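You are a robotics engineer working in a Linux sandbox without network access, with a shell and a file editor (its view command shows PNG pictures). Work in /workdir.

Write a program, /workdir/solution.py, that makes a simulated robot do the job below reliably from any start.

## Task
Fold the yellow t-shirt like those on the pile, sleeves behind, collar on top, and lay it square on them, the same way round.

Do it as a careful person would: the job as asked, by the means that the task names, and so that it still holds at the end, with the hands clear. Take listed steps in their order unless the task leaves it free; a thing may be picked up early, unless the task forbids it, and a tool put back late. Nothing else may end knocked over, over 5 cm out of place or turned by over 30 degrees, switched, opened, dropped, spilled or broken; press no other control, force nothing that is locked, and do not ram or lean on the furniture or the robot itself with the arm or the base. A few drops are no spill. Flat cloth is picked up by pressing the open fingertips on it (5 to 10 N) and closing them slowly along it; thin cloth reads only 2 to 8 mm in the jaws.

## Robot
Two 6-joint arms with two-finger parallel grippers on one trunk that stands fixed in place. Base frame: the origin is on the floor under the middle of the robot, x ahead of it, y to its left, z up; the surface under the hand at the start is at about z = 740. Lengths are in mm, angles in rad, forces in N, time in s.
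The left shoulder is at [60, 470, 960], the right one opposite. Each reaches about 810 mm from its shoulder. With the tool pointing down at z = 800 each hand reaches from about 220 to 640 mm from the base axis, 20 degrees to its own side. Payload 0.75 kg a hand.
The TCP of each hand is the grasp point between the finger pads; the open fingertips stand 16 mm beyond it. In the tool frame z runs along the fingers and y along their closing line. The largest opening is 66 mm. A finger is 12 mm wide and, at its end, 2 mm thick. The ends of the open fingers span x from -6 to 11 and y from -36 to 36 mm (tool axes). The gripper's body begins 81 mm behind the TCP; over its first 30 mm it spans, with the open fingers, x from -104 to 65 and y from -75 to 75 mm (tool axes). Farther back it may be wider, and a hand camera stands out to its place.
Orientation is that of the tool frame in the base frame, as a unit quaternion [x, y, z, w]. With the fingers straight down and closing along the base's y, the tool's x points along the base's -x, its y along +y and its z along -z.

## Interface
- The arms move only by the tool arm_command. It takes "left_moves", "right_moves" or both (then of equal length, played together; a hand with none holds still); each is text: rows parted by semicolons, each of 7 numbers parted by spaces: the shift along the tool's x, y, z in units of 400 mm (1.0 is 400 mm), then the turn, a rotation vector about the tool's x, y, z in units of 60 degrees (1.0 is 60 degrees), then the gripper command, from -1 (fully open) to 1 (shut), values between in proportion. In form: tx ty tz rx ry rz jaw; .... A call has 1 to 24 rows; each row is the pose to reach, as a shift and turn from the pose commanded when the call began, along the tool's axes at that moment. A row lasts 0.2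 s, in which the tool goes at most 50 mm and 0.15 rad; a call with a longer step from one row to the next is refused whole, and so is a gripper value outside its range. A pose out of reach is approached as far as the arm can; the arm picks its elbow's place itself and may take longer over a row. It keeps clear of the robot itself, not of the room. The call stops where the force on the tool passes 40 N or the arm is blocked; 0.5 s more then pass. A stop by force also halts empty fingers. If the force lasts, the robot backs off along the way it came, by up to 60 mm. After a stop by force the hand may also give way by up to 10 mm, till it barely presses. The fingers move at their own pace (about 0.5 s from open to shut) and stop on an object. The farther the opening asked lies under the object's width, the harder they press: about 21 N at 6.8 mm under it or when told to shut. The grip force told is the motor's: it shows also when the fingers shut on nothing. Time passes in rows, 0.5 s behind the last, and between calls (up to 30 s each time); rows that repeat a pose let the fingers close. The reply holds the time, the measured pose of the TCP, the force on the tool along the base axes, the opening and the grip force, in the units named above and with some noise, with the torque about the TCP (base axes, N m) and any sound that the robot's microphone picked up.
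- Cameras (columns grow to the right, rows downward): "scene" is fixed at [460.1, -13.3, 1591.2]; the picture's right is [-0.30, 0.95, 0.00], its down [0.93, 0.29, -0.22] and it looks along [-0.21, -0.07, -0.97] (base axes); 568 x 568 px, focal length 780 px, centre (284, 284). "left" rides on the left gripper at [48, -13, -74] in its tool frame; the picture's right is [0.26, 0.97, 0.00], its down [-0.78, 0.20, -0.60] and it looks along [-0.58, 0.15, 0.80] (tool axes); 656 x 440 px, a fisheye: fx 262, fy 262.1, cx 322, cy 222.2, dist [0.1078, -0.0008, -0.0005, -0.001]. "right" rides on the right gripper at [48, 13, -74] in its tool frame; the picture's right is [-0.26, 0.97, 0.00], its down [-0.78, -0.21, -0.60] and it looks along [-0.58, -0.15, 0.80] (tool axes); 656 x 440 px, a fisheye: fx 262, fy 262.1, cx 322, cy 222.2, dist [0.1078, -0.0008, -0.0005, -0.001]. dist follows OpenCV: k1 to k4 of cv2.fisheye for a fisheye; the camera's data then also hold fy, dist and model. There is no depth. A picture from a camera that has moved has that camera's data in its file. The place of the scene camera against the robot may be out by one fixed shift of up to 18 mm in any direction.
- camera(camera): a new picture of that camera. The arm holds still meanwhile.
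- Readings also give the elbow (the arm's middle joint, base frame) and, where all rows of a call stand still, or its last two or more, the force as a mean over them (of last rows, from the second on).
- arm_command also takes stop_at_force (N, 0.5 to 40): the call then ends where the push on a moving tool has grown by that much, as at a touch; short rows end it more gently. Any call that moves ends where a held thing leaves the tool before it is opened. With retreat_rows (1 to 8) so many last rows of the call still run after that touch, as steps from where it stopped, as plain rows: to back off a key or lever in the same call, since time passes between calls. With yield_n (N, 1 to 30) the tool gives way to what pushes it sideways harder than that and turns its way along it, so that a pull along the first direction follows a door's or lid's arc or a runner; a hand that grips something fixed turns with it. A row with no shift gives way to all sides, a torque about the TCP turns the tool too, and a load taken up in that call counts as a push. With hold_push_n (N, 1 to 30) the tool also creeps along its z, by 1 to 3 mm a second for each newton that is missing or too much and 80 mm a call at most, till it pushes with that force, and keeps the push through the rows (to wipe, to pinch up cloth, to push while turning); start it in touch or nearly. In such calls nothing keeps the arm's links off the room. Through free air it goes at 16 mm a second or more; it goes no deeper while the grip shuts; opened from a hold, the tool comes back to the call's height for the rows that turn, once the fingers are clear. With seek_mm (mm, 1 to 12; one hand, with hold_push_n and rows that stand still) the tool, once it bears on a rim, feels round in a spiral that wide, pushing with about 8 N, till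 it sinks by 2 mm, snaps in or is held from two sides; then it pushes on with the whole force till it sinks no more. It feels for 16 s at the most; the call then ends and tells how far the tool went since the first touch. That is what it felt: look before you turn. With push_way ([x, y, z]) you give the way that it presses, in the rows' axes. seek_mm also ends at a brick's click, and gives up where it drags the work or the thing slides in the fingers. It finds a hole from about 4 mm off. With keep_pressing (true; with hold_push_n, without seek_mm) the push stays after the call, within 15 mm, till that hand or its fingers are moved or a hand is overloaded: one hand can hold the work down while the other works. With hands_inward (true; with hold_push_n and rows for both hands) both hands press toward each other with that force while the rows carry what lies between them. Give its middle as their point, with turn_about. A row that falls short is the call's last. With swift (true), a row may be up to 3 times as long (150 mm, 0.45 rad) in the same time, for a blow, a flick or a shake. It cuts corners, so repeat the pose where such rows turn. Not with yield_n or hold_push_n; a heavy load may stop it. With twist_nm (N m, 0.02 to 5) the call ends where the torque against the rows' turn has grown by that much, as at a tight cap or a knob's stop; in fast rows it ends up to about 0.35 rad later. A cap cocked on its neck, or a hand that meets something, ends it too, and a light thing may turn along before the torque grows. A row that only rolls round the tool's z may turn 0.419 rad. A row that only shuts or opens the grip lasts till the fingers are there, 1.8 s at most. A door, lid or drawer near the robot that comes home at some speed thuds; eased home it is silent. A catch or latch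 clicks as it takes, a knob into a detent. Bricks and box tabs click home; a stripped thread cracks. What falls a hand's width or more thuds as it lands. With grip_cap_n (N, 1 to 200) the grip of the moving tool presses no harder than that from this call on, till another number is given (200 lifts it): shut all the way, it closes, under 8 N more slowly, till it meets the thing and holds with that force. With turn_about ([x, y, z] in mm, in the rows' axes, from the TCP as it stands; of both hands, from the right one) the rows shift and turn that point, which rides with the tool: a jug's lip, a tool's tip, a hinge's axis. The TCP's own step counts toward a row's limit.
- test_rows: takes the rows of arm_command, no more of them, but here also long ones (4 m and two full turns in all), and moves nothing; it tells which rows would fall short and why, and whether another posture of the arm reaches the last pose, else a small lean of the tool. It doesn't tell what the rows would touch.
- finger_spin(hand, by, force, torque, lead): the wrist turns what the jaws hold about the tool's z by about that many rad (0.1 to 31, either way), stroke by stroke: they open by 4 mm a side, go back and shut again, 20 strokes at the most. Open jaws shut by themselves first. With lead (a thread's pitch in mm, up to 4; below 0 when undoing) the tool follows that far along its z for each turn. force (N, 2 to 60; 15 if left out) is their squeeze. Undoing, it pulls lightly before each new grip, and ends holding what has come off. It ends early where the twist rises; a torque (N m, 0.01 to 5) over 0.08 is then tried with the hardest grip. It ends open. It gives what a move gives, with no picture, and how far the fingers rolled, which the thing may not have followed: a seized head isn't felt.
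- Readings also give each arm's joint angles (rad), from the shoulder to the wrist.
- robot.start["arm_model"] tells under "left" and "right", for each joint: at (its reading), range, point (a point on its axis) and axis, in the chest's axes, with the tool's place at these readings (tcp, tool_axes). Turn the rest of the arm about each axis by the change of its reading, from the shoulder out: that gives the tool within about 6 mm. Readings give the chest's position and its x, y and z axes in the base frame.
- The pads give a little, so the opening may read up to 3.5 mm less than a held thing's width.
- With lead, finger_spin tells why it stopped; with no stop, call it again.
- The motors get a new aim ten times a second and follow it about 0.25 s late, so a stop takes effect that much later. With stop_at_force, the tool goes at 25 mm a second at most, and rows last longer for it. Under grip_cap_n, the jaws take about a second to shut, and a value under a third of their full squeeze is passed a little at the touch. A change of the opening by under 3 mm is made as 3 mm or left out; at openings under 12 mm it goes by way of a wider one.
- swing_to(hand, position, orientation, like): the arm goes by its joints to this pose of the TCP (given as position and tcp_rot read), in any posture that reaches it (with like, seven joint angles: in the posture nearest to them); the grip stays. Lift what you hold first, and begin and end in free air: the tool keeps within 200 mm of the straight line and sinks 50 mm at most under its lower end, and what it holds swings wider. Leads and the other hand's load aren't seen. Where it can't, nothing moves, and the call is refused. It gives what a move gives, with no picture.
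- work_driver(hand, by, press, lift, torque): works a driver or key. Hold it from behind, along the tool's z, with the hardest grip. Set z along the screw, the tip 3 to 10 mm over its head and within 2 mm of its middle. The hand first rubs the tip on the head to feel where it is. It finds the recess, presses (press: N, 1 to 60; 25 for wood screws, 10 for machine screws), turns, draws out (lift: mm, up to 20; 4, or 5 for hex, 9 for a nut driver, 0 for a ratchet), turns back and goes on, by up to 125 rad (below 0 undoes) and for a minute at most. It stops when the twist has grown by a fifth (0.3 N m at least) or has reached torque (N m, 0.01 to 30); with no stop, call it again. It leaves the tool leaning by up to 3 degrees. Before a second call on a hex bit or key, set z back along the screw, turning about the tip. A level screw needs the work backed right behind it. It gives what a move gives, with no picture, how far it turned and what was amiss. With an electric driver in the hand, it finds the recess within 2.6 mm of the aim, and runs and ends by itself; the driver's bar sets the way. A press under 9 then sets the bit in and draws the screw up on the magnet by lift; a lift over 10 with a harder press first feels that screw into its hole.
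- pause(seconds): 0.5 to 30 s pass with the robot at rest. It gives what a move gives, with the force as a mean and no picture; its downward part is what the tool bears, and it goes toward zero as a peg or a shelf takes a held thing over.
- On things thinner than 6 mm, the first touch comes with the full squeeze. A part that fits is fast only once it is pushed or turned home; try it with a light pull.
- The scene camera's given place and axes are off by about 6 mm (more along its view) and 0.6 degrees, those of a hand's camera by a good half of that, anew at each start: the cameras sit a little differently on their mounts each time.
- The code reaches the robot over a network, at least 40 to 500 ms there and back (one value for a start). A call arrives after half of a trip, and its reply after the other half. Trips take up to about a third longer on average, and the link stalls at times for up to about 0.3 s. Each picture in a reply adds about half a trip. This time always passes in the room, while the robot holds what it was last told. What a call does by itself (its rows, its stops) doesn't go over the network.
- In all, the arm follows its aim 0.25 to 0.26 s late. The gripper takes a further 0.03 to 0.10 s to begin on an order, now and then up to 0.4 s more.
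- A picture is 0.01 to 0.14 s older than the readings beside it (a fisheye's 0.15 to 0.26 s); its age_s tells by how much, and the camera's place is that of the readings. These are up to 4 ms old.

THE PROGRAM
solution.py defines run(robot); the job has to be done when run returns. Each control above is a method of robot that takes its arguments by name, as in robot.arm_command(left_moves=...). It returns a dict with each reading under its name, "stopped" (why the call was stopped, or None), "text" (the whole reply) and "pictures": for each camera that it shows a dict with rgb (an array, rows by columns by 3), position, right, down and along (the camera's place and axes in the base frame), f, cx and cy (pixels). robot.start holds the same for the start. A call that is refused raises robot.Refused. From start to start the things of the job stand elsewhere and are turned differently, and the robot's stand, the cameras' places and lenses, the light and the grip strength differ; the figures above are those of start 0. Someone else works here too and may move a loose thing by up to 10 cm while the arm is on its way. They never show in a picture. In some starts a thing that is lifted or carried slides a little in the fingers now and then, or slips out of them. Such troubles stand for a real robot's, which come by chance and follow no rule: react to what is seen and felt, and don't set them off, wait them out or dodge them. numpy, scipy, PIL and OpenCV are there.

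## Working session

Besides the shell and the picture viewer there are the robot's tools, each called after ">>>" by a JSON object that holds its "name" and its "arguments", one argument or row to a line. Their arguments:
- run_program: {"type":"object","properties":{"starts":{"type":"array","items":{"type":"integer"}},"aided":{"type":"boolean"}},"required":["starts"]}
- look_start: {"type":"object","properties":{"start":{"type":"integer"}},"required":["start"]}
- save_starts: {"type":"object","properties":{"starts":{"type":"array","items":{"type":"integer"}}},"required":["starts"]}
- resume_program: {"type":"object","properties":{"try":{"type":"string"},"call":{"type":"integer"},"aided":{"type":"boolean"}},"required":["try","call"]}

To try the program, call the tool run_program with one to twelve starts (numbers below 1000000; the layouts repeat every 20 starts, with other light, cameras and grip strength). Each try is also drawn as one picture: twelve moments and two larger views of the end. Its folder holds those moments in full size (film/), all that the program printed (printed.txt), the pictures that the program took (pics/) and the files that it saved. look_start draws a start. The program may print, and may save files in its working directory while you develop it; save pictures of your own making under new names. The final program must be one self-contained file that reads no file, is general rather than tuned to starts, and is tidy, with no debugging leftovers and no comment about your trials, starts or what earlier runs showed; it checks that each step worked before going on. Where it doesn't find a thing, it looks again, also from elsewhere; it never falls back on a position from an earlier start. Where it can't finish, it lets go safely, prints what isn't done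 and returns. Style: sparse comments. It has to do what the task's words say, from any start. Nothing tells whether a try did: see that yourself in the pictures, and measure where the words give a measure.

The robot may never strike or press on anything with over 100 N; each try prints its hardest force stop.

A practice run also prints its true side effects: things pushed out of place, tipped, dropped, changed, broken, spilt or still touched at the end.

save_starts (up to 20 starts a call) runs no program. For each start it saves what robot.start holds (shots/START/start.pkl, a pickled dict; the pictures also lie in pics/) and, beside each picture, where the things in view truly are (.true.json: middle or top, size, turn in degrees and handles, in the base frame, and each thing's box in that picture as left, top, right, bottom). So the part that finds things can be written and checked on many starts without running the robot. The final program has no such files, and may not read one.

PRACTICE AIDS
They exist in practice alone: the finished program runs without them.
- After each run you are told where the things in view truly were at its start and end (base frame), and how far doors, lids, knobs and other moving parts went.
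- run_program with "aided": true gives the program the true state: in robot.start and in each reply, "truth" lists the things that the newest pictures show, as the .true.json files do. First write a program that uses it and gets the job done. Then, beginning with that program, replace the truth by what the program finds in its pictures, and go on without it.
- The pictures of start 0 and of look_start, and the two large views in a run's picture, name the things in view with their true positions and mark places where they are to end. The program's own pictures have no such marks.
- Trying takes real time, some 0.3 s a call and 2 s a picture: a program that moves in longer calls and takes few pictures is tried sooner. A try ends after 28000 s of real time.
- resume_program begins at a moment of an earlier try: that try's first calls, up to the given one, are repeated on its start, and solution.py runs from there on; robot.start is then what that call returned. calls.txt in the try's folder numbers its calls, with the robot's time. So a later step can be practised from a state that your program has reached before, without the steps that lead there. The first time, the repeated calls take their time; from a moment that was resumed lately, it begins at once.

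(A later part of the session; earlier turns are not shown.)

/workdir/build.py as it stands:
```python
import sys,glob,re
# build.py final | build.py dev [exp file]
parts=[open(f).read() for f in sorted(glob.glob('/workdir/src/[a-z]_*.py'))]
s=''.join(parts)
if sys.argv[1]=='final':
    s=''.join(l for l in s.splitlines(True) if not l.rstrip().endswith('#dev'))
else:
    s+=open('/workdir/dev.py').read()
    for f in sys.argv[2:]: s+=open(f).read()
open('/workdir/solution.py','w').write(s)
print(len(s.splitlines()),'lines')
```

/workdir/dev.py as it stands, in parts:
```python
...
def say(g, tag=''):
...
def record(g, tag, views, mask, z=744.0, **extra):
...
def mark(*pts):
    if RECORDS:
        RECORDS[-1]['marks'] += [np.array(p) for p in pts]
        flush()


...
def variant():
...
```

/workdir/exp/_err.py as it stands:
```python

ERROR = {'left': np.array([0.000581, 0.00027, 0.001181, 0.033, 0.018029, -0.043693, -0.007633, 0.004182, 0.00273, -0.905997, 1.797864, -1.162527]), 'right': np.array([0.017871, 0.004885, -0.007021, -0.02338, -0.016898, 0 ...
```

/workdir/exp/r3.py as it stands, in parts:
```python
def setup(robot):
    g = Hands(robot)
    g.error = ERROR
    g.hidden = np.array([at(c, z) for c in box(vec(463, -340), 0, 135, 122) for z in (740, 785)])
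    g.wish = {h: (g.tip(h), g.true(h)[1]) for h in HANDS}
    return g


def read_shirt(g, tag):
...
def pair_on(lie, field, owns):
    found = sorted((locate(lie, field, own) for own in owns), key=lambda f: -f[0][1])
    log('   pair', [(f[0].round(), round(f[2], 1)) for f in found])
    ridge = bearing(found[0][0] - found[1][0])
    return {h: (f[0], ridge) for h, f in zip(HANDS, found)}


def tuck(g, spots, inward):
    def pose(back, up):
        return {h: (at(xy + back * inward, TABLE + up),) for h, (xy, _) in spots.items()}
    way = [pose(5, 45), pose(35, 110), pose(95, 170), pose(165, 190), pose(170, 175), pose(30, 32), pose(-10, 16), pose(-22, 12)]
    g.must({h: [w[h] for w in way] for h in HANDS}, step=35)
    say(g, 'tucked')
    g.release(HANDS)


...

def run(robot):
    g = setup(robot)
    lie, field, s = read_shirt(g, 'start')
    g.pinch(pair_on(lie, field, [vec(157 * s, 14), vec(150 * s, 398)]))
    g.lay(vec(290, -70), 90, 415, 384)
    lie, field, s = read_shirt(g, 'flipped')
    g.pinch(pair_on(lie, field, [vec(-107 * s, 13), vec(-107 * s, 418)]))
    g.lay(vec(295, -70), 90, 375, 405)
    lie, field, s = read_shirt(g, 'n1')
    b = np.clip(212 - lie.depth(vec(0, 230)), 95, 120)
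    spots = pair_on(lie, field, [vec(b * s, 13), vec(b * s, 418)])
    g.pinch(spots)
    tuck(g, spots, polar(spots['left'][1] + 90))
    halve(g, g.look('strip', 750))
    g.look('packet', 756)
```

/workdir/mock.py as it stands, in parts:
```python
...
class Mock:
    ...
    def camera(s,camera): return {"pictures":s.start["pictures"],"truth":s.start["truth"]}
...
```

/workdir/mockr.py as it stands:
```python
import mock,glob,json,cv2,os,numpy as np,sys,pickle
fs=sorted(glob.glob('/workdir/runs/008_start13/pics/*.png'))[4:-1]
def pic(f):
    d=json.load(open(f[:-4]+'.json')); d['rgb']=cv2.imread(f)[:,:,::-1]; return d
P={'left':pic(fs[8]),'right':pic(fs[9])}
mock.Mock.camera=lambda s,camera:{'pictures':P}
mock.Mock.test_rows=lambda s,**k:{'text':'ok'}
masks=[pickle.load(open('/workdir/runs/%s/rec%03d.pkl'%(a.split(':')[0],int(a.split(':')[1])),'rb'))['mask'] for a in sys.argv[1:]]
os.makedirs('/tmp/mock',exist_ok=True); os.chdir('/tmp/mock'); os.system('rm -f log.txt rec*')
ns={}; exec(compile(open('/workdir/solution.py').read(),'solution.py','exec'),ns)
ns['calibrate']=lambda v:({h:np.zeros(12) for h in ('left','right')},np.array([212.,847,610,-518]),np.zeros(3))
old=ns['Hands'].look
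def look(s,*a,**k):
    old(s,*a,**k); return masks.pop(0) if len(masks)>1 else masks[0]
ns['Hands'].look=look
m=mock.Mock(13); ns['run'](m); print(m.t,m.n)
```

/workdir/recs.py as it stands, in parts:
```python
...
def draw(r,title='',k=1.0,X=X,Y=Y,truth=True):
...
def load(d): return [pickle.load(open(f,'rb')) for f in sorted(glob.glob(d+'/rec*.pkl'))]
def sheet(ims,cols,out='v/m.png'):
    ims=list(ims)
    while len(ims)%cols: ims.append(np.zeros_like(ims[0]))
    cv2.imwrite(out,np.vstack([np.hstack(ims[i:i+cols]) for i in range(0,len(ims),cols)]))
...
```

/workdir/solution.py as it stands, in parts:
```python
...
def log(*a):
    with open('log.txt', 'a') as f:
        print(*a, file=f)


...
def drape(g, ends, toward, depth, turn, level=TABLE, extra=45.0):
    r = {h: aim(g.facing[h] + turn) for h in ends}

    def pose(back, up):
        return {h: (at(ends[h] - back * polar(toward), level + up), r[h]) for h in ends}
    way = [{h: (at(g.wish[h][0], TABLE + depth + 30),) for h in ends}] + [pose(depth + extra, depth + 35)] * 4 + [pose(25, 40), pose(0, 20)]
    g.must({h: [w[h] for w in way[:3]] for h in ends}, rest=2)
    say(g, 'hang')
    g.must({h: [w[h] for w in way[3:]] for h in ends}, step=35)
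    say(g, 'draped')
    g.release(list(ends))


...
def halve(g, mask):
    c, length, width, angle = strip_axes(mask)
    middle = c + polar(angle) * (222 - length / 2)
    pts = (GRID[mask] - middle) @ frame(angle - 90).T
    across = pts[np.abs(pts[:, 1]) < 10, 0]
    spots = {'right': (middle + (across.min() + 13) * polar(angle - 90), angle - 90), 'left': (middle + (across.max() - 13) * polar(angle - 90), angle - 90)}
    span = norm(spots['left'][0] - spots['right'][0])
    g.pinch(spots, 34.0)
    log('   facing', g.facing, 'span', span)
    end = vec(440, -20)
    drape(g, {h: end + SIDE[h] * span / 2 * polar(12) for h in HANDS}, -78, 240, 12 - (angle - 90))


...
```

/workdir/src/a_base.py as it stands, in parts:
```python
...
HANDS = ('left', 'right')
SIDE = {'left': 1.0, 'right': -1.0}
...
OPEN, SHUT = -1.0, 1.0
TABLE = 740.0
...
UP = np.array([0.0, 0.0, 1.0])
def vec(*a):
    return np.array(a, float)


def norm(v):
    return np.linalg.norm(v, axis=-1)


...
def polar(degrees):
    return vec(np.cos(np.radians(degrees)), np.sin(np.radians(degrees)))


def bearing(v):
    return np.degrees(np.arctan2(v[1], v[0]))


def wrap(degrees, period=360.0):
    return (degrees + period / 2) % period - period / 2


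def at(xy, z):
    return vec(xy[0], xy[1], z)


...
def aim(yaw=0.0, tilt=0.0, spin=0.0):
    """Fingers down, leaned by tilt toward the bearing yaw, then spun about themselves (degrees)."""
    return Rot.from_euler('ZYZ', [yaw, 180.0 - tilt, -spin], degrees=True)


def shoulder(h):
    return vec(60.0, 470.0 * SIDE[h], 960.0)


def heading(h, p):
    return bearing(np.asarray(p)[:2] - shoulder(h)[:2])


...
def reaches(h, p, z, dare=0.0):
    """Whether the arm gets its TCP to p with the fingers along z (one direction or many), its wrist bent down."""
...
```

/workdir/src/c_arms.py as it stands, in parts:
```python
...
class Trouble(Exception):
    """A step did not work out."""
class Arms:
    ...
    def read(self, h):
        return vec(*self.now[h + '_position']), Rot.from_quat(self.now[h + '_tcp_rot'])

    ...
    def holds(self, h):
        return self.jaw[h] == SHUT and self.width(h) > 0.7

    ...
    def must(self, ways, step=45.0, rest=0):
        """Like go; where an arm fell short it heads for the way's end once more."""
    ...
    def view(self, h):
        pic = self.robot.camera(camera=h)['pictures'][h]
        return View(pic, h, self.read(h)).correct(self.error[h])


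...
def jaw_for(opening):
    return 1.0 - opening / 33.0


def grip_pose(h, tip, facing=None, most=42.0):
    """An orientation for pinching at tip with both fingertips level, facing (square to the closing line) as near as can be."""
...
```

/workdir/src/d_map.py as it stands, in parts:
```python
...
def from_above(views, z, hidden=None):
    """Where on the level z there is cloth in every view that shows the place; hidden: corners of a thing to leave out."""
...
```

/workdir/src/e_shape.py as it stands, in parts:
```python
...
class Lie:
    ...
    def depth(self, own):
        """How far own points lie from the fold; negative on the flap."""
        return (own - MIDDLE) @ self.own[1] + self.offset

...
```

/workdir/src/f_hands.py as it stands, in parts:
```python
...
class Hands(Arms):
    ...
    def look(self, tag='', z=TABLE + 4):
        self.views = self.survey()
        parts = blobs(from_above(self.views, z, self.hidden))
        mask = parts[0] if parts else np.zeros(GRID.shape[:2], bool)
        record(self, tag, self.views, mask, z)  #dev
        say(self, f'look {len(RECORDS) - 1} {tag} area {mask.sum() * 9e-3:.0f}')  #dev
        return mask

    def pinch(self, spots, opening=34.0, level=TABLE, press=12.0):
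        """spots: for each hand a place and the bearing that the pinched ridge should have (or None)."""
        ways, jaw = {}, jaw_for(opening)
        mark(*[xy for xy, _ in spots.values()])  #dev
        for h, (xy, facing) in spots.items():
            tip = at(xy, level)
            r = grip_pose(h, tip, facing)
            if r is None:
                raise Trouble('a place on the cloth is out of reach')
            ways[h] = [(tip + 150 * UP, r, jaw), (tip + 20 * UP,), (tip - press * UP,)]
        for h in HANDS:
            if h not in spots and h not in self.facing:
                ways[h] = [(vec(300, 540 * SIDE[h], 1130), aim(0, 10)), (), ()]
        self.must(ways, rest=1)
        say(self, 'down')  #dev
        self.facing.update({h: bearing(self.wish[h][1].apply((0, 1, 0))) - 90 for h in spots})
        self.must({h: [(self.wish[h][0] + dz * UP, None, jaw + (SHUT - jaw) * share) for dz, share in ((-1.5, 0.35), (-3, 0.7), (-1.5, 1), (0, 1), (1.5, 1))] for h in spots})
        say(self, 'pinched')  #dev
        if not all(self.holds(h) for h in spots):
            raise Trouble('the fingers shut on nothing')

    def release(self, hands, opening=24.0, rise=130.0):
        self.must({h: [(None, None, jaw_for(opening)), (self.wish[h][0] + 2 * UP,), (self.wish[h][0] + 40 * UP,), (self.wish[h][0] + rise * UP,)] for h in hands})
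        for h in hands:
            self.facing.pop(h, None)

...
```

View /workdir/v/m.png

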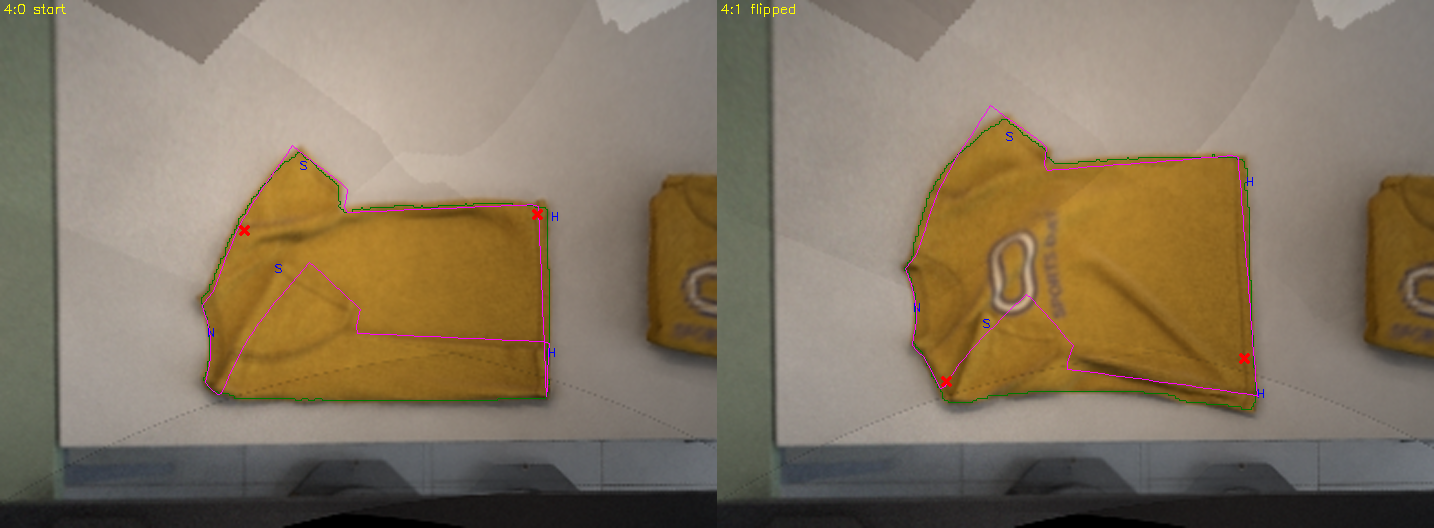

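```bash
cd /workdir && grep -l hold_push runs/*/solution.py exp/*.py; python - <<'E'
import re,glob,numpy as np
rows=[]
for f in sorted(glob.glob('runs/0*/log.txt')):
    L=[l for l in open(f) if l.startswith('[')]
    for a,b in zip(L,L[1:]):
        if '] down' in a and 'pinched' in b:
            for h,m,m2 in zip('lr',a.split('|')[1:],b.split('|')[1:]):
                n=[float(x) for x in re.findall(r'-?\d+\.?\d*',m)]; n2=[float(x) for x in re.findall(r'-?\d+\.?\d*',m2)]
                if n[2]<790 and n[9]>20:
                    d=np.hypot(n[0]-60,n[1]-(470 if h=='l' else -470))
                    rows.append((h,round(d),n[2],n[5],n[8],n2[8],n[9],n2[9],f[5:16]))
for r in sorted(rows): print(r)
E
```

```text
runs/005_start0/solution.py
runs/005_start12/solution.py
runs/005_start13/solution.py
runs/005_start7/solution.py
('l', 312, 742.0, 14.0, 28.0, 25.0, 31.4, 6.7, '014_start4/')
('l', 378, 745.0, 18.0, 26.0, 26.0, 44.0, 7.8, '009_start13')
('l', 383, 742.0, 14.0, 18.0, 14.0, 34.0, 4.8, '011_start4/')
('l', 384, 742.0, 14.0, 19.0, 12.0, 34.0, 4.9, '012_start4/')
('l', 416, 741.0, 14.0, 15.0, 15.0, 42.1, 3.9, '009_start17')
('l', 421, 743.0, 16.0, 21.0, 18.0, 43.7, 7.8, '009_start18')
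('l', 437, 742.0, 16.0, 20.0, 19.0, 65.5, 3.8, '009_start4/')
('l', 441, 744.0, 17.0, 17.0, 17.0, 42.2, 3.8, '009_start3/')
('l', 450, 742.0, 15.0, 20.0, 18.0, 44.0, 3.2, '009_start13')
('l', 458, 744.0, 17.0, 20.0, 19.0, 43.7, 5.9, '009_start12')
('l', 458, 745.0, 18.0, 19.0, 18.0, 44.1, 7.6, '009_start3/')
('l', 461, 745.0, 18.0, 20.0, 20.0, 66.0, 6.2, '009_start7/')
('l', 463, 742.0, 16.0, 17.0, 15.0, 66.0, 7.1, '009_start0/')
('l', 467, 745.0, 18.0, 20.0, 18.0, 45.0, 5.2, '009_start10')
('l', 468, 747.0, 20.0, 20.0, 17.0, 66.0, 4.5, '009_start7/')
('l', 469, 741.0, 14.0, 14.0, 12.0, 42.8, 4.2, '009_start9/')
('l', 475, 742.0, 15.0, 14.0, 14.0, 43.4, 7.3, '009_start18')
('l', 475, 744.0, 17.0, 20.0, 18.0, 44.9, 5.0, '009_start3/')
('l', 477, 741.0, 14.0, 16.0, 14.0, 45.5, 2.3, '009_start18')
('l', 481, 739.0, 12.0, 16.0, 14.0, 42.5, 3.9, '009_start9/')
('l', 484, 738.0, 11.0, 18.0, 15.0, 66.0, 8.4, '009_start0/')
('l', 489, 739.0, 12.0, 11.0, 10.0, 44.9, 7.5, '009_start5/')
('l', 497, 741.0, 14.0, 17.0, 14.0, 43.7, 8.4, '009_start3/')
('l', 497, 745.0, 18.0, 18.0, 15.0, 43.7, 8.4, '009_start3/')
('l', 498, 742.0, 15.0, 13.0, 15.0, 44.3, 2.3, '009_start1/')
('l', 504, 740.0, 13.0, 15.0, 12.0, 41.9, 8.5, '009_start9/')
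('l', 504, 742.0, 16.0, 14.0, 15.0, 43.6, 7.7, '009_start9/')
('l', 506, 742.0, 15.0, 16.0, 17.0, 45.3, 8.7, '009_start12')
('l', 507, 742.0, 14.0, 10.0, 9.0, 34.2, 2.9, '014_start4/')
('l', 512, 741.0, 14.0, 16.0, 13.0, 42.1, 7.8, '009_start10')
('l', 513, 741.0, 14.0, 13.0, 13.0, 44.2, 7.5, '009_start10')
('l', 515, 739.0, 13.0, 16.0, 13.0, 42.7, 7.9, '009_start9/')
('l', 518, 741.0, 14.0, 12.0, 12.0, 43.8, 7.0, '009_start5/')
('l', 520, 742.0, 15.0, 14.0, 14.0, 43.9, 7.5, '009_start18')
('l', 522, 741.0, 14.0, 12.0, 13.0, 42.4, 8.1, '009_start10')
('l', 525, 743.0, 16.0, 13.0, 13.0, 43.7, 8.1, '009_start10')
('l', 525, 743.0, 17.0, 14.0, 13.0, 45.1, 8.6, '009_start3/')
('l', 526, 744.0, 17.0, 12.0, 11.0, 66.0, 4.5, '009_start7/')
('l', 530, 746.0, 19.0, 16.0, 14.0, 65.8, 7.0, '009_start7/')
('l', 531, 744.0, 17.0, 12.0, 5.0, 43.7, 6.0, '009_start1/')
('l', 535, 741.0, 14.0, 13.0, 12.0, 44.1, 4.3, '009_start17')
('l', 536, 741.0, 14.0, 11.0, 13.0, 44.9, 3.1, '009_start17')
('l', 537, 741.0, 15.0, 13.0, 11.0, 44.9, 2.7, '009_start1/')
('l', 545, 744.0, 17.0, 15.0, 14.0, 45.1, 7.6, '009_start3/')
('l', 548, 745.0, 19.0, 16.0, 15.0, 65.5, 8.9, '009_start4/')
('l', 549, 738.0, 11.0, 11.0, 12.0, 44.4, 3.2, '009_start5/')
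('l', 550, 738.0, 12.0, 8.0, 10.0, 66.0, 3.1, '009_start0/')
('l', 551, 743.0, 16.0, 15.0, 12.0, 66.0, 8.7, '009_start0/')
('l', 558, 741.0, 15.0, 15.0, 13.0, 65.9, 4.4, '009_start4/')
('l', 563, 747.0, 21.0, 14.0, 13.0, 44.1, 7.3, '009_start1/')
('l', 564, 742.0, 14.0, 16.0, 17.0, 34.4, 6.8, '010_start4/')
('l', 564, 742.0, 15.0, 9.0, 9.0, 66.0, 4.3, '009_start0/')
('l', 565, 740.0, 13.0, 8.0, 8.0, 43.4, 3.6, '009_start18')
('l', 565, 745.0, 18.0, 14.0, 14.0, 66.0, 4.5, '009_start7/')
('l', 582, 742.0, 15.0, 12.0, 11.0, 44.3, 3.2, '009_start13')
('l', 616, 743.0, 16.0, 9.0, 9.0, 41.7, 3.5, '009_start17')
('l', 621, 742.0, 16.0, 16.0, 11.0, 65.7, 4.4, '009_start4/')
('l', 624, 746.0, 19.0, 18.0, 16.0, 34.4, 3.4, '010_start4/')
('l', 628, 745.0, 18.0, 12.0, 10.0, 43.7, 8.6, '009_start17')
('l', 673, 750.0, 22.0, 13.0, 9.0, 33.8, 4.8, '013_start4/')
('r', 477, 743.0, 16.0, 16.0, 13.0, 43.8, 2.9, '009_start5/')
('r', 485, 738.0, 11.0, 9.0, 7.0, 65.5, 4.4, '009_start4/')
('r', 509, 745.0, 17.0, 2.0, 1.0, 34.0, 0.0, '014_start4/')
('r', 510, 745.0, 19.0, 20.0, 17.0, 43.4, 2.9, '009_start18')
('r', 525, 741.0, 14.0, 9.0, 8.0, 44.0, 5.4, '009_start13')
('r', 545, 743.0, 16.0, 12.0, 11.0, 44.5, 8.0, '009_start3/')
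('r', 551, 746.0, 20.0, 17.0, 17.0, 43.9, 8.8, '009_start18')
('r', 564, 745.0, 19.0, 13.0, 13.0, 43.5, 3.1, '009_start3/')
('r', 571, 742.0, 14.0, 11.0, 11.0, 44.4, 3.8, '009_start5/')
('r', 573, 740.0, 14.0, 8.0, 11.0, 65.7, 3.8, '009_start4/')
('r', 587, 740.0, 13.0, 9.0, 9.0, 65.7, 4.8, '009_start4/')
('r', 602, 743.0, 16.0, 9.0, 8.0, 44.3, 6.8, '009_start12')
('r', 635, 744.0, 16.0, 9.0, 9.0, 34.0, 2.9, '010_start4/')
('r', 635, 744.0, 17.0, 4.0, 6.0, 34.0, 2.9, '014_start4/')
('r', 636, 744.0, 16.0, 5.0, 8.0, 34.0, 3.0, '010_start4/')
('r', 652, 748.0, 22.0, 15.0, 13.0, 43.9, 3.6, '009_start18')
('r', 665, 747.0, 21.0, 10.0, 10.0, 43.7, 2.3, '009_start1/')
('r', 677, 744.0, 17.0, 8.0, 8.0, 44.0, 3.0, '009_start13')
```

```bash
cd /workdir && python - <<'E'
s=open('src/f_hands.py').read()
a=s.index('    def pinch('); b=s.index('    def release(')
s=s[:a]+'''    def pinch(self, spots, opening=34.0, level=TABLE):
        """spots: for each hand a place and the bearing that the pinched ridge should have (or None)."""
        ways, jaw, give = {}, jaw_for(opening), {}
        mark(*[xy for xy, _ in spots.values()])  #dev
        for h, (xy, facing) in spots.items():
            r = grip_pose(h, at(xy, level), facing)
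            if r is None:
                raise Trouble('a place on the cloth is out of reach')
            # The soft joints give more, and let the tips creep outward, the farther the arm reaches.
            give[h] = (norm(xy - shoulder(h)[:2]) / 500) ** 1.4
            tip = at(xy - 8 * polar(heading(h, xy)), level)
            ways[h] = [(tip + 130 * UP, r, jaw), (tip + 20 * UP,), (tip - 13 * give[h] * UP,)]
        for h in HANDS:
            if h not in spots and h not in self.facing:
                ways[h] = [(vec(300, 540 * SIDE[h], 1130), aim(0, 10)), (), ()]
        self.must(ways, rest=1)
        say(self, 'down')  #dev
        self.facing.update({h: bearing(self.wish[h][1].apply((0, 1, 0))) - 90 for h in spots})
        deeper = {h: np.clip((16 - self.now[h + '_contact_force'][2]) * give[h], 0.0, 12.0) for h in spots}
        self.must({h: [(self.wish[h][0] + (dz - deeper[h]) * UP, None, jaw + (SHUT - jaw) * share)
                       for dz, share in ((0, 0), (-1.5, 0), (-3, 0.35), (-1.5, 0.7), (0, 1), (1.5, 1), (3, 1))] for h in spots})
        say(self, 'pinched')  #dev
        if not all(self.holds(h) for h in spots):
            raise Trouble('the fingers shut on nothing')

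'''+s[b:]
open('src/f_hands.py','w').write(s)
s=open('exp/r3.py').read()
s=s[:s.index('def run(robot)')]
open('exp/c3.py','w').write(s+'''

def lay_away(g, end, depth):
    span = norm(g.tip('left') - g.tip('right')) + 10
    turn = wrap(90 - bearing(g.tip('left') - g.tip('right')))
    r = {h: aim(np.clip(wrap(g.facing[h] + turn + 45 * SIDE[h]), -100, 100) - 45 * SIDE[h]) for h in HANDS}

    def pair(back, up, span):
        return {h: (at(end + vec(-back, span * (h == 'left')), TABLE + up), r[h]) for h in HANDS}
    first = {h: (at(g.wish[h][0], TABLE + 70),) for h in HANDS}
    way = [first, pair(depth * 0.5, depth * 0.9, span)] + [pair(depth, depth + 30, span)] * 4 + [pair(depth, depth + 5, span), pair(25, 28, span), pair(0, 8, span - 8)]
    g.must({h: [w[h] for w in way[:5]] for h in HANDS})
    say(g, 'hang')
    g.must({h: [w[h] for w in way[5:]] for h in HANDS})
    say(g, 'laid')
    g.release(HANDS)
''')
open('exp/r3.py','w').write('''

def run(robot):
    g = setup(robot)
    lie, field, s = read_shirt(g, 'flipped')
    g.pinch(pair_on(lie, field, [vec(107 * s, 13), vec(107 * s, 418)]))
    lay_away(g, vec(620, -80), 372)
    lie, field, s = read_shirt(g, 's3')
    s = 1 if lie.depth(vec(107, 230)) > lie.depth(vec(-107, 230)) else -1
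    b = np.clip(212 - lie.depth(vec(0, 230)), 95, 120)
    spots = pair_on(lie, field, [vec(b * s, 13), vec(b * s, 418)])
    g.pinch(spots)
    tuck(g, spots, polar(spots['left'][1] - 90))
    g.look('strip', 750)
''')
E
sed -i 's/pose(-10, 16), pose(-22, 12)\]/pose(-10, 16), pose(-100, 12)]/' exp/c3.py
python build.py dev exp/_err.py exp/c3.py exp/r3.py && python mockr.py 014_start4:1 010_start4:1 010_start4:2 2>&1 | tail -5; tail -12 runs/014_start4/calls.txt
```

```text
797 lines
41.800000000000004 15
183 262.5 s arm_command
184 268.2 s arm_command
185 273.2 s arm_command
186 275.8 s arm_command
187 279.3 s arm_command
188 279.3 s camera
189 279.5 s camera
190 281.1 s arm_command
191 281.2 s camera
192 281.3 s camera
193 287.1 s arm_command
194 288.7 s arm_command
```

>>> {"name": "resume_program", "arguments": {
  "try": "014_start4",
  "call": 192,
  "aided": true
}}

```text
start 4: the program ran to its end; ended at 330 s after 27 calls; force stops 0; side effects: none; picture: runs/015_start4/film.png
truly, at the start (base frame, mm): yellow t-shirt middle [544.0, 57.0, 775.0], its own corners (two of the hem, then the upper outer ends) [[467.0, 81.0, 742.0], [545.0, 80.0, 741.0], [535.0, -43.0, 741.0], [504.0, 142.0, 743.0]], the middle of its top edge [621.0, -17.0, 742.0], 17% lying open; folded yellow t-shirt middle [466.0, -347.0, 771.0], turned -94.0 degrees; folded yellow t-shirt middle [475.0, -347.0, 750.0], turned -96.0 degrees
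truly, at the end (base frame, mm): yellow t-shirt middle [425.0, 142.0, 749.0], its own corners (two of the hem, then the upper outer ends) [[417.0, -99.0, 742.0], [489.0, -106.0, 744.0], [401.0, 248.0, 746.0], [432.0, 266.0, 755.0]], the middle of its top edge [423.0, 354.0, 742.0], 51% lying open
```

```bash
cd /workdir; cut -c1-190 runs/015_start4/log.txt | head -40; python recs.py 015 all all 3 1.6
```

```text
[284.8 106s] look 0 flipped area 150 | l [ 269  298 1236] d[-1 -2  1] F[ 5 -4  8] w0.0 | r [ 270 -130 1235] d[0 0 0] F[0 1 0] w0.0
     own [[311, -95, 746], [600, -80, 742], [661, 247, 741], [407, 279, 755]] neck [428, 374, 742] open 0.83 top 767.0
   lie [263. 139. -92. 308. 157.] 0.057
   pair [(array([542., 353.]), 5.0), (array([567., -65.]), 2.5)]
[292.4 115s] down | l [537 348 742] d[ 3 -6 15] F[-2  0 15] w34.4 | r [569 -59 745] d[ 9 10 24] F[-14  -9  10] w34.0
     own [[312, -97, 746], [604, -77, 742], [660, 248, 741], [407, 279, 755]] neck [429, 374, 742] open 0.83 top 767.0
[294.4 126s] pinched | l [539 348 742] d[ 4 -6 12] F[-3  0 10] w4.4 | r [573 -55 745] d[12 14 29] F[ 2  2 13] w5.1
     own [[330, -103, 746], [594, -72, 741], [656, 256, 741], [415, 280, 753]] neck [443, 376, 742] open 0.82 top 769.0
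[298.5 146s] hang | l [ 250  336 1141] d[2 1 0] F[ 6 -4  5] w4.0 | r [ 253  -78 1136] d[ 5  2 -6] F[ 7 13  7] w4.9
     own [[251, -96, 898], [257, -97, 1115], [278, 289, 986], [201, 246, 803]] neck [246, 364, 1042] open 0.17 top 1154.0
[301.9 162s] laid | l [618 325 752] d[-1 -1  5] F[-16   4   2] w4.0 | r [623 -74 761] d[ 3  6 14] F[-7 -5  2] w4.8
     own [[434, -100, 744], [615, -91, 748], [499, 268, 741], [278, 249, 750]] neck [531, 364, 742] open 0.69 top 771.0
[309.4 175s] look 1 s3 area 124 | l [ 269  299 1234] d[-1 -1  0] F[ 4 -6  9] w0.0 | r [ 271 -129 1230] d[ 0  1 -5] F[ 0 -1 -5] w0.0
     own [[434, -100, 745], [612, -92, 747], [499, 268, 741], [278, 249, 750]] neck [528, 367, 742] open 0.7 top 771.0
   lie [ 86.  81.  89. 630. 143.] 0.084
   pair [(array([409., 334.]), 2.1), (array([458., -89.]), 3.6)]
[314.8 181s] down | l [406 332 742] d[ 4 -5 11] F[-3  1 14] w34.2 | r [462 -84 744] d[10  9 19] F[2 3 7] w34.0
     own [[435, -99, 742], [612, -92, 747], [499, 268, 741], [279, 250, 751]] neck [527, 368, 742] open 0.7 top 771.0
[316.8 220s] pinched | l [408 331 742] d[ 6 -6  9] F[ 2 -2 10] w6.7 | r [465 -80 743] d[13 13 25] F[ 3  3 15] w4.4
     own [[451, -93, 742], [606, -95, 745], [497, 267, 741], [287, 263, 751]] neck [520, 366, 745] open 0.67 top 769.0
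[322.1 295s] tucked | l [310 321 751] d[ 1 -2 -1] F[ 7 -3 -4] w2.5 | r [362 -96 747] d[ 3  4 -5] F[ 8  8 -3] w3.4
     own [[415, -101, 742], [488, -106, 744], [402, 249, 746], [433, 266, 755]] neck [422, 354, 743] open 0.51 top 771.0
[329.6 321s] look 2 strip area 90 | l [ 268  300 1235] d[-2  0  0] F[ 4 -4  8] w0.0 | r [ 270 -129 1233] d[ 0  1 -1] F[ 0 -4 -7] w0.0
     own [[417, -99, 742], [489, -106, 744], [401, 248, 746], [432, 266, 755]] neck [423, 354, 742] open 0.51 top 771.0
3
```

View /workdir/v/m.png

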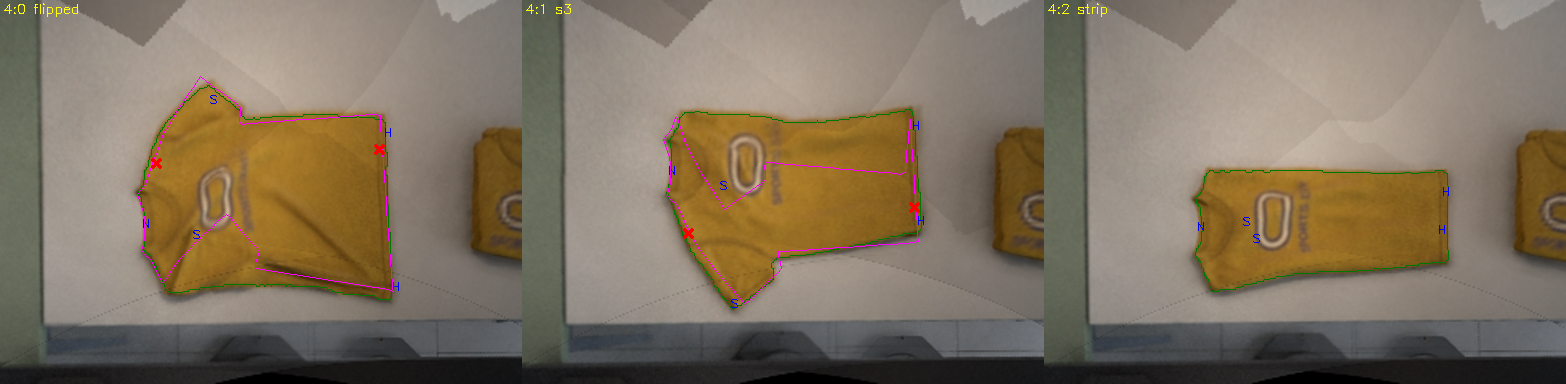

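```bash
cd /workdir && python - <<'E'
from recs import *
R=load('runs/015_start4')
ims=[draw(r,'',4,X=(230,740),Y=(-150,420)) for r in R]
sheet(ims[1:],2)
E
ls runs/015_start4/film runs/015_start4/pics | head -40
```

```text
runs/015_start4/film:
00_249s.png
01_249s.png
02_263s.png
03_263s.png
04_279s.png
05_279s.png
06_294s.png
07_294s.png
08_315s.png
09_315s.png
10_330s.png
11_330s.png

runs/015_start4/pics:
224_right.json
224_right.png
226_left.json
226_left.png
227_right.json
227_right.png
229_left.json
229_left.png
230_right.json
230_right.png
238_left.json
238_left.png
239_right.json
239_right.png
241_left.json
241_left.png
242_right.json
242_right.png
249_left.json
249_left.png
250_right.json
250_right.png
252_left.json
252_left.png
253_right.json
```

View /workdir/v/m.png

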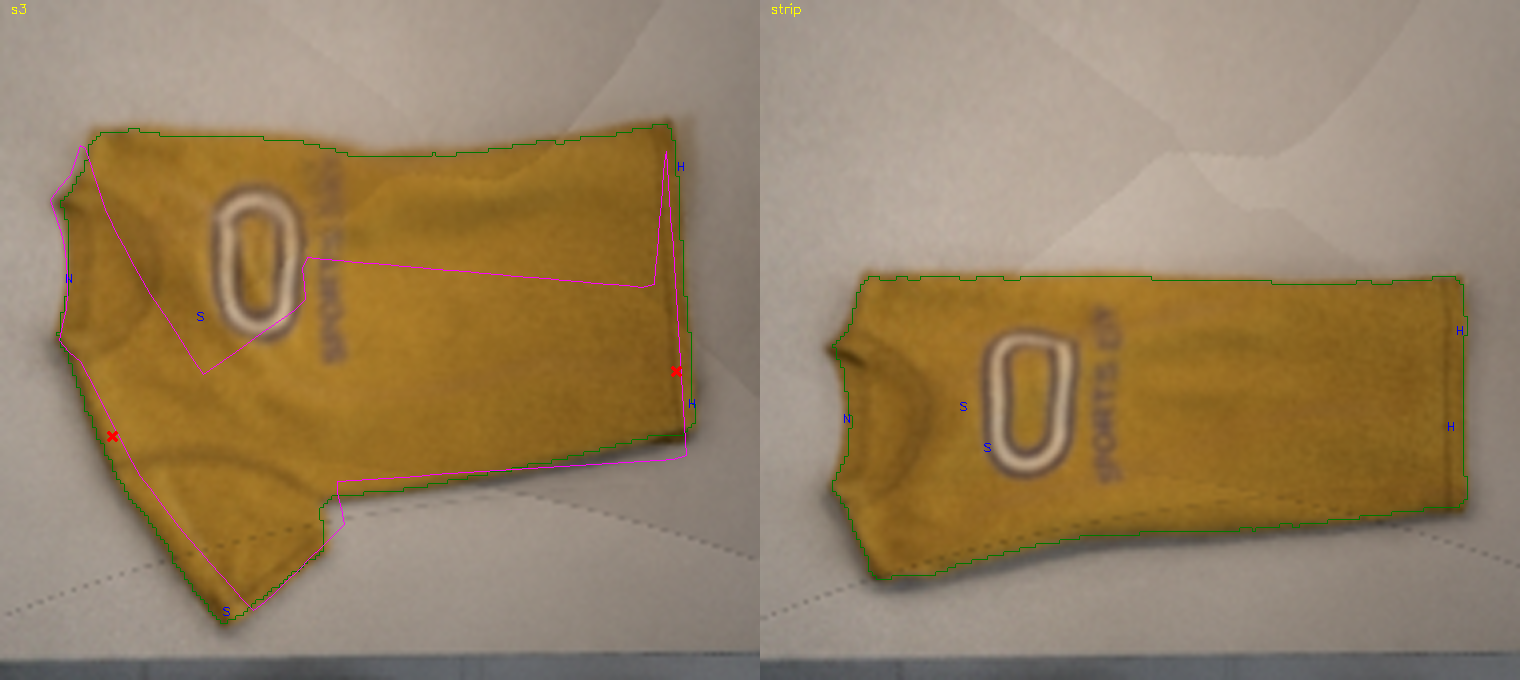

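View /workdir/runs/015_start4/film.png

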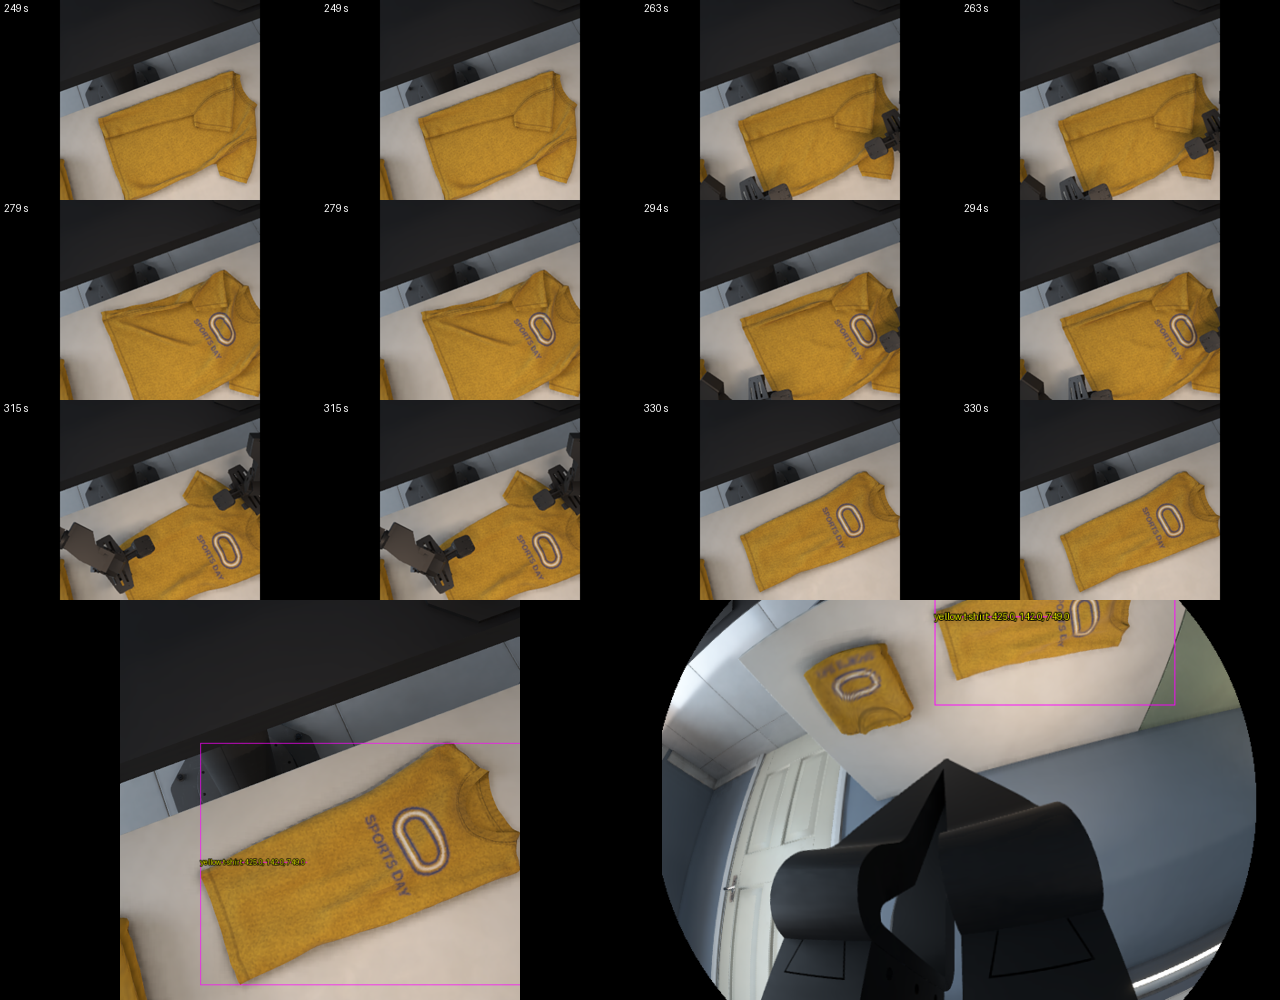

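```bash
cd /workdir
cat > exp/r3.py <<'E'


def run(robot):
    g = setup(robot)
    halve(g, g.look('strip', 750))
    g.look('packet', 756)
E
python - <<'E'
s=open('/workdir/exp/c3.py').read()
s=s.replace("""    span = norm(spots['left'][0] - spots['right'][0])
    g.pinch(spots, 34.0)
""","""    g.pinch(spots, 34.0)
    span = norm(g.tip('left') - g.tip('right')) + 16
""")
open('/workdir/exp/c3.py','w').write(s)
E
python build.py dev exp/_err.py exp/c3.py exp/r3.py && python mockr.py 015_start4:2 2>&1 | tail -5; tail -3 runs/015_start4/calls.txt; cut -c1-150 /tmp/mock/log.txt | grep -v own
```

```text
789 lines
23.200000000000003 9
217 329.6 s arm_command
218 329.6 s camera
219 329.8 s camera
[3.6 1s] look 0 strip area 21 | l [ 270  300 1235] d[0 0 0] F[0 0 0] w4.0 | r [ 270 -130 1235] d[0 0 0] F[-1  0  0] w4.0
   strip [415. 126.] 474 225 90
[9.4 1s] pinched | l [506 116 715] d[0 0 0] F[0 0 0] w4.0 | r [349 104 712] d[0 0 0] F[-1  0  0] w4.0
   facing {'right': 12.663346422820155, 'left': 1.4210854715202004e-14} span 173.230546339135
[13.2 1s] hang | l [ 465  277 1015] d[0 0 0] F[0 0 0] w4.0 | r [ 296  240 1013] d[0 0 0] F[-1  0  0] w4.0
[16.8 1s] draped | l [524  -2 760] d[0 0 0] F[0 0 0] w4.0 | r [355 -38 760] d[0 0 0] F[-1  0  0] w4.0
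[23.2 1s] look 1 packet area 21 | l [ 270  300 1235] d[0 0 0] F[0 0 0] w4.0 | r [ 270 -130 1235] d[0 0 0] F[-1  0  0] w4.0
```

```bash
cd /workdir && python - <<'E'
s=open('/workdir/exp/c3.py').read()
s=s.replace("    r = {h: aim(g.facing[h] + turn) for h in ends}\n","    r = {h: aim(g.facing[h] + turn, 25 * (h == 'right' and len(ends) > 1)) for h in ends}\n")
s=s.replace("end = vec(440, -20)","end = vec(450, -20)")
open('/workdir/exp/c3.py','w').write(s)
E
python build.py dev exp/_err.py exp/c3.py exp/r3.py
```

```text
789 lines
```

>>> {"name": "resume_program", "arguments": {
  "try": "015_start4",
  "call": 219,
  "aided": true
}}

```text
start 4: the program ran to its end; ended at 355 s after 17 calls; force stops 0; side effects: none; picture: runs/016_start4/film.png
truly, at the start (base frame, mm): yellow t-shirt middle [544.0, 57.0, 775.0], its own corners (two of the hem, then the upper outer ends) [[467.0, 81.0, 742.0], [545.0, 80.0, 741.0], [535.0, -43.0, 741.0], [504.0, 142.0, 743.0]], the middle of its top edge [621.0, -17.0, 742.0], 17% lying open; folded yellow t-shirt middle [466.0, -347.0, 771.0], turned -94.0 degrees; folded yellow t-shirt middle [475.0, -347.0, 750.0], turned -96.0 degrees
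truly, at the end (base frame, mm): yellow t-shirt middle [424.0, 80.0, 757.0], its own corners (two of the hem, then the upper outer ends) [[335.0, 133.0, 741.0], [491.0, 131.0, 741.0], [489.0, 181.0, 741.0], [380.0, 139.0, 756.0]], the middle of its top edge [389.0, 203.0, 743.0], 35% lying open
```

```bash
cd /workdir; cut -c1-230 runs/016_start4/log.txt | head -40; python - <<'E'
from recs import *
R=load('runs/016_start4')
sheet([draw(r,'',3,X=(230,740),Y=(-250,420)) for r in R],2)
E
```

```text
[333.2 149s] look 0 strip area 90 | l [ 271  298 1235] d[ 1 -2  0] F[ 5 -4  8] w0.0 | r [ 272 -130 1235] d[1 0 0] F[2 6 6] w0.0
     own [[417, -99, 742], [489, -106, 744], [401, 248, 746], [432, 266, 755]] neck [423, 354, 742] open 0.51 top 771.0
   strip [416. 126.] 474 225 90
[337.8 154s] down | l [513 109 744] d[ 7 -7 20] F[-5  4 15] w34.2 | r [353 114 747] d[ 7  9 26] F[ -6 -14  10] w34.0
     own [[415, -96, 742], [488, -103, 744], [402, 247, 746], [433, 265, 754]] neck [422, 353, 742] open 0.51 top 767.0
[339.8 163s] pinched | l [516 109 744] d[10 -6 18] F[ 3 -2 12] w6.1 | r [357 119 747] d[11 14 30] F[-1 -7 12] w6.8
     own [[404, -80, 742], [481, -94, 744], [408, 238, 747], [440, 254, 754]] neck [435, 343, 742] open 0.49 top 771.0
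   facing {'right': 12.710681989755514, 'left': 1.4210854715202004e-14} span 175.74360815852583
[343.6 179s] hang | l [ 478  274 1005] d[ 2 -3 -9] F[ 9 -5  2] w2.3 | r [ 308  239 1033] d[ 3 -2 19] F[0 0 2] w3.2
     own [[303, 222, 818], [455, 192, 783], [436, 240, 796], [348, 227, 848]] neck [333, 248, 790] open 0.13 top 1042.0
[347.6 195s] draped | l [540  -3 770] d[ 4 -1 10] F[-7  7  3] w2.3 | r [367 -32 759] d[ 2  6 -1] F[ 6 10 -4] w3.2
     own [[335, 132, 742], [491, 131, 741], [489, 181, 741], [381, 137, 757]] neck [390, 202, 743] open 0.34 top 785.0
[354.9 211s] look 1 packet area 61 | l [ 271  299 1235] d[ 1 -1  0] F[ 4 -4  9] w0.0 | r [ 270 -130 1237] d[-1  0  2] F[ 4 10 11] w0.0
     own [[335, 133, 741], [491, 131, 741], [489, 181, 741], [380, 139, 756]] neck [389, 203, 743] open 0.35 top 785.0
```

View /workdir/v/m.png

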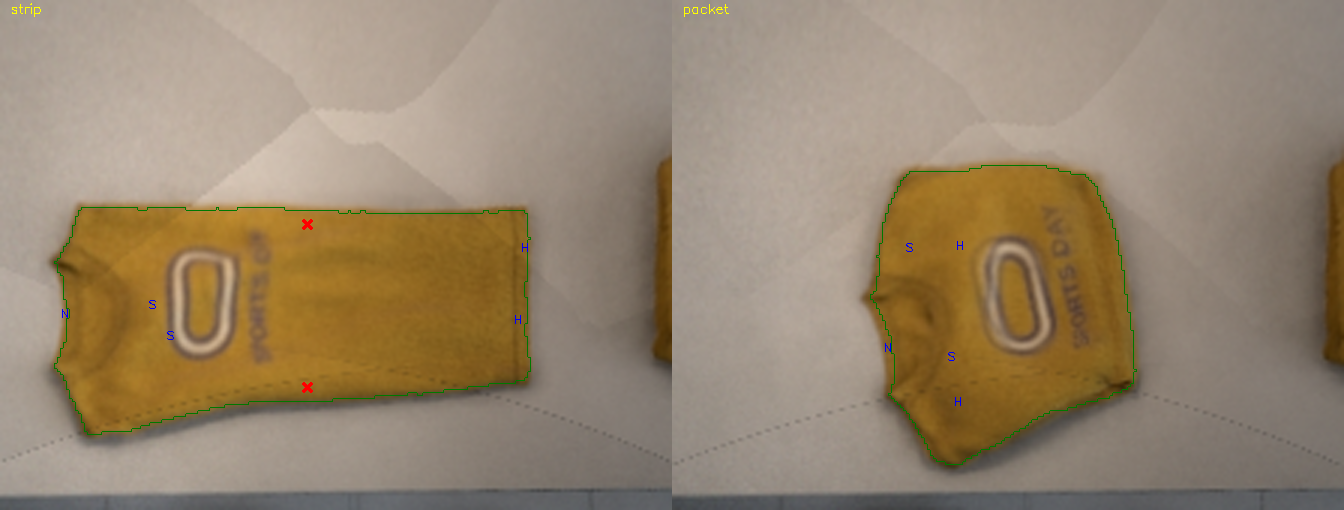

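```bash
cd /workdir
tail -3 runs/016_start4/calls.txt; cat > exp/r3.py <<'E'


def run(robot):
    k = variant()
    log('variant', k)
    g = setup(robot)
    g.look('packet', 756)
    if k == 0:
        start, end, toward = vec(462, -8), vec(455, -455), -90
        g.pinch({'right': (start, 10)})
        way = [(at(start + vec(0, -30), TABLE + 60), aim(10)), (at(start + vec(0, -130), TABLE + 85),), (at(end + vec(0, 40), TABLE + 85), aim(0)), (at(end, TABLE + 58),)]
    else:
        start, end = vec(540, 12), vec(400, -460)
        g.pinch({'right': (start, 45)})
        way = [(at(start + vec(20, -40), TABLE + 50), aim(45)), (vec(590, -150, TABLE + 70), aim(15)), (vec(560, -280, TABLE + 85), aim(-10)), (vec(420, -435, TABLE + 85), aim(-40)), (at(end, TABLE + 58),)]
    g.must({'right': way[:-2]}, step=30)
    say(g, 'mid')
    g.robot.camera(camera='scene')
    g.must({'right': way[-2:]}, step=30)
    say(g, 'there')
    g.release(['right'])
    g.hidden = None
    g.must({'right': (vec(330, -340, 1100), aim(0, 10), SHUT)}, rest=1)
    v = g.view('right')
    record(g, 'pile', [v], from_above([v], 800.0), 800.0)
    say(g, 'end')
E
rm -rf v/claim*; python build.py dev exp/_err.py exp/c3.py exp/r3.py && python mockr.py 016_start4:1 2>&1 | tail -5; rm -rf v/claim*
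```

```text
234 354.9 s arm_command
235 355.0 s camera
236 355.2 s camera
809 lines
17.799999999999997 8
```

>>> {"name": "resume_program", "arguments": {
  "try": "016_start4",
  "call": 236,
  "aided": true
}}

```text
start 4: the program ran to its end; ended at 375 s after 14 calls; force stops 0; side effects: none; picture: runs/017_start4/film.png
truly, at the start (base frame, mm): yellow t-shirt middle [544.0, 57.0, 775.0], its own corners (two of the hem, then the upper outer ends) [[467.0, 81.0, 742.0], [545.0, 80.0, 741.0], [535.0, -43.0, 741.0], [504.0, 142.0, 743.0]], the middle of its top edge [621.0, -17.0, 742.0], 17% lying open; folded yellow t-shirt middle [466.0, -347.0, 771.0], turned -94.0 degrees; folded yellow t-shirt middle [475.0, -347.0, 750.0], turned -96.0 degrees
truly, at the end (base frame, mm): yellow t-shirt middle [430.0, -332.0, 779.0], its own corners (two of the hem, then the upper outer ends) [[365.0, -263.0, 743.0], [485.0, -276.0, 746.0], [482.0, -244.0, 741.0], [409.0, -267.0, 760.0]], the middle of its top edge [445.0, -237.0, 741.0], 26% lying open; folded yellow t-shirt middle [478.0, -453.0, 771.0], turned -75.0 degrees; folded yellow t-shirt middle [482.0, -415.0, 750.0], turned -80.0 degrees
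```

>>> {"name": "resume_program", "arguments": {
  "try": "016_start4",
  "call": 236,
  "aided": true
}}

```text
start 4: the program ran to its end; ended at 376 s after 14 calls; force stops 0; side effects: none; picture: runs/018_start4/film.png
truly, at the start (base frame, mm): yellow t-shirt middle [544.0, 57.0, 775.0], its own corners (two of the hem, then the upper outer ends) [[467.0, 81.0, 742.0], [545.0, 80.0, 741.0], [535.0, -43.0, 741.0], [504.0, 142.0, 743.0]], the middle of its top edge [621.0, -17.0, 742.0], 17% lying open; folded yellow t-shirt middle [466.0, -347.0, 771.0], turned -94.0 degrees; folded yellow t-shirt middle [475.0, -347.0, 750.0], turned -96.0 degrees
truly, at the end (base frame, mm): yellow t-shirt middle [461.0, -324.0, 785.0], its own corners (two of the hem, then the upper outer ends) [[515.0, -232.0, 747.0], [558.0, -334.0, 783.0], [568.0, -356.0, 782.0], [522.0, -263.0, 787.0]], the middle of its top edge [578.0, -278.0, 764.0], 34% lying open; folded yellow t-shirt middle [451.0, -379.0, 771.0], turned -89.0 degrees; folded yellow t-shirt middle [465.0, -362.0, 750.0], turned -94.0 degrees
```

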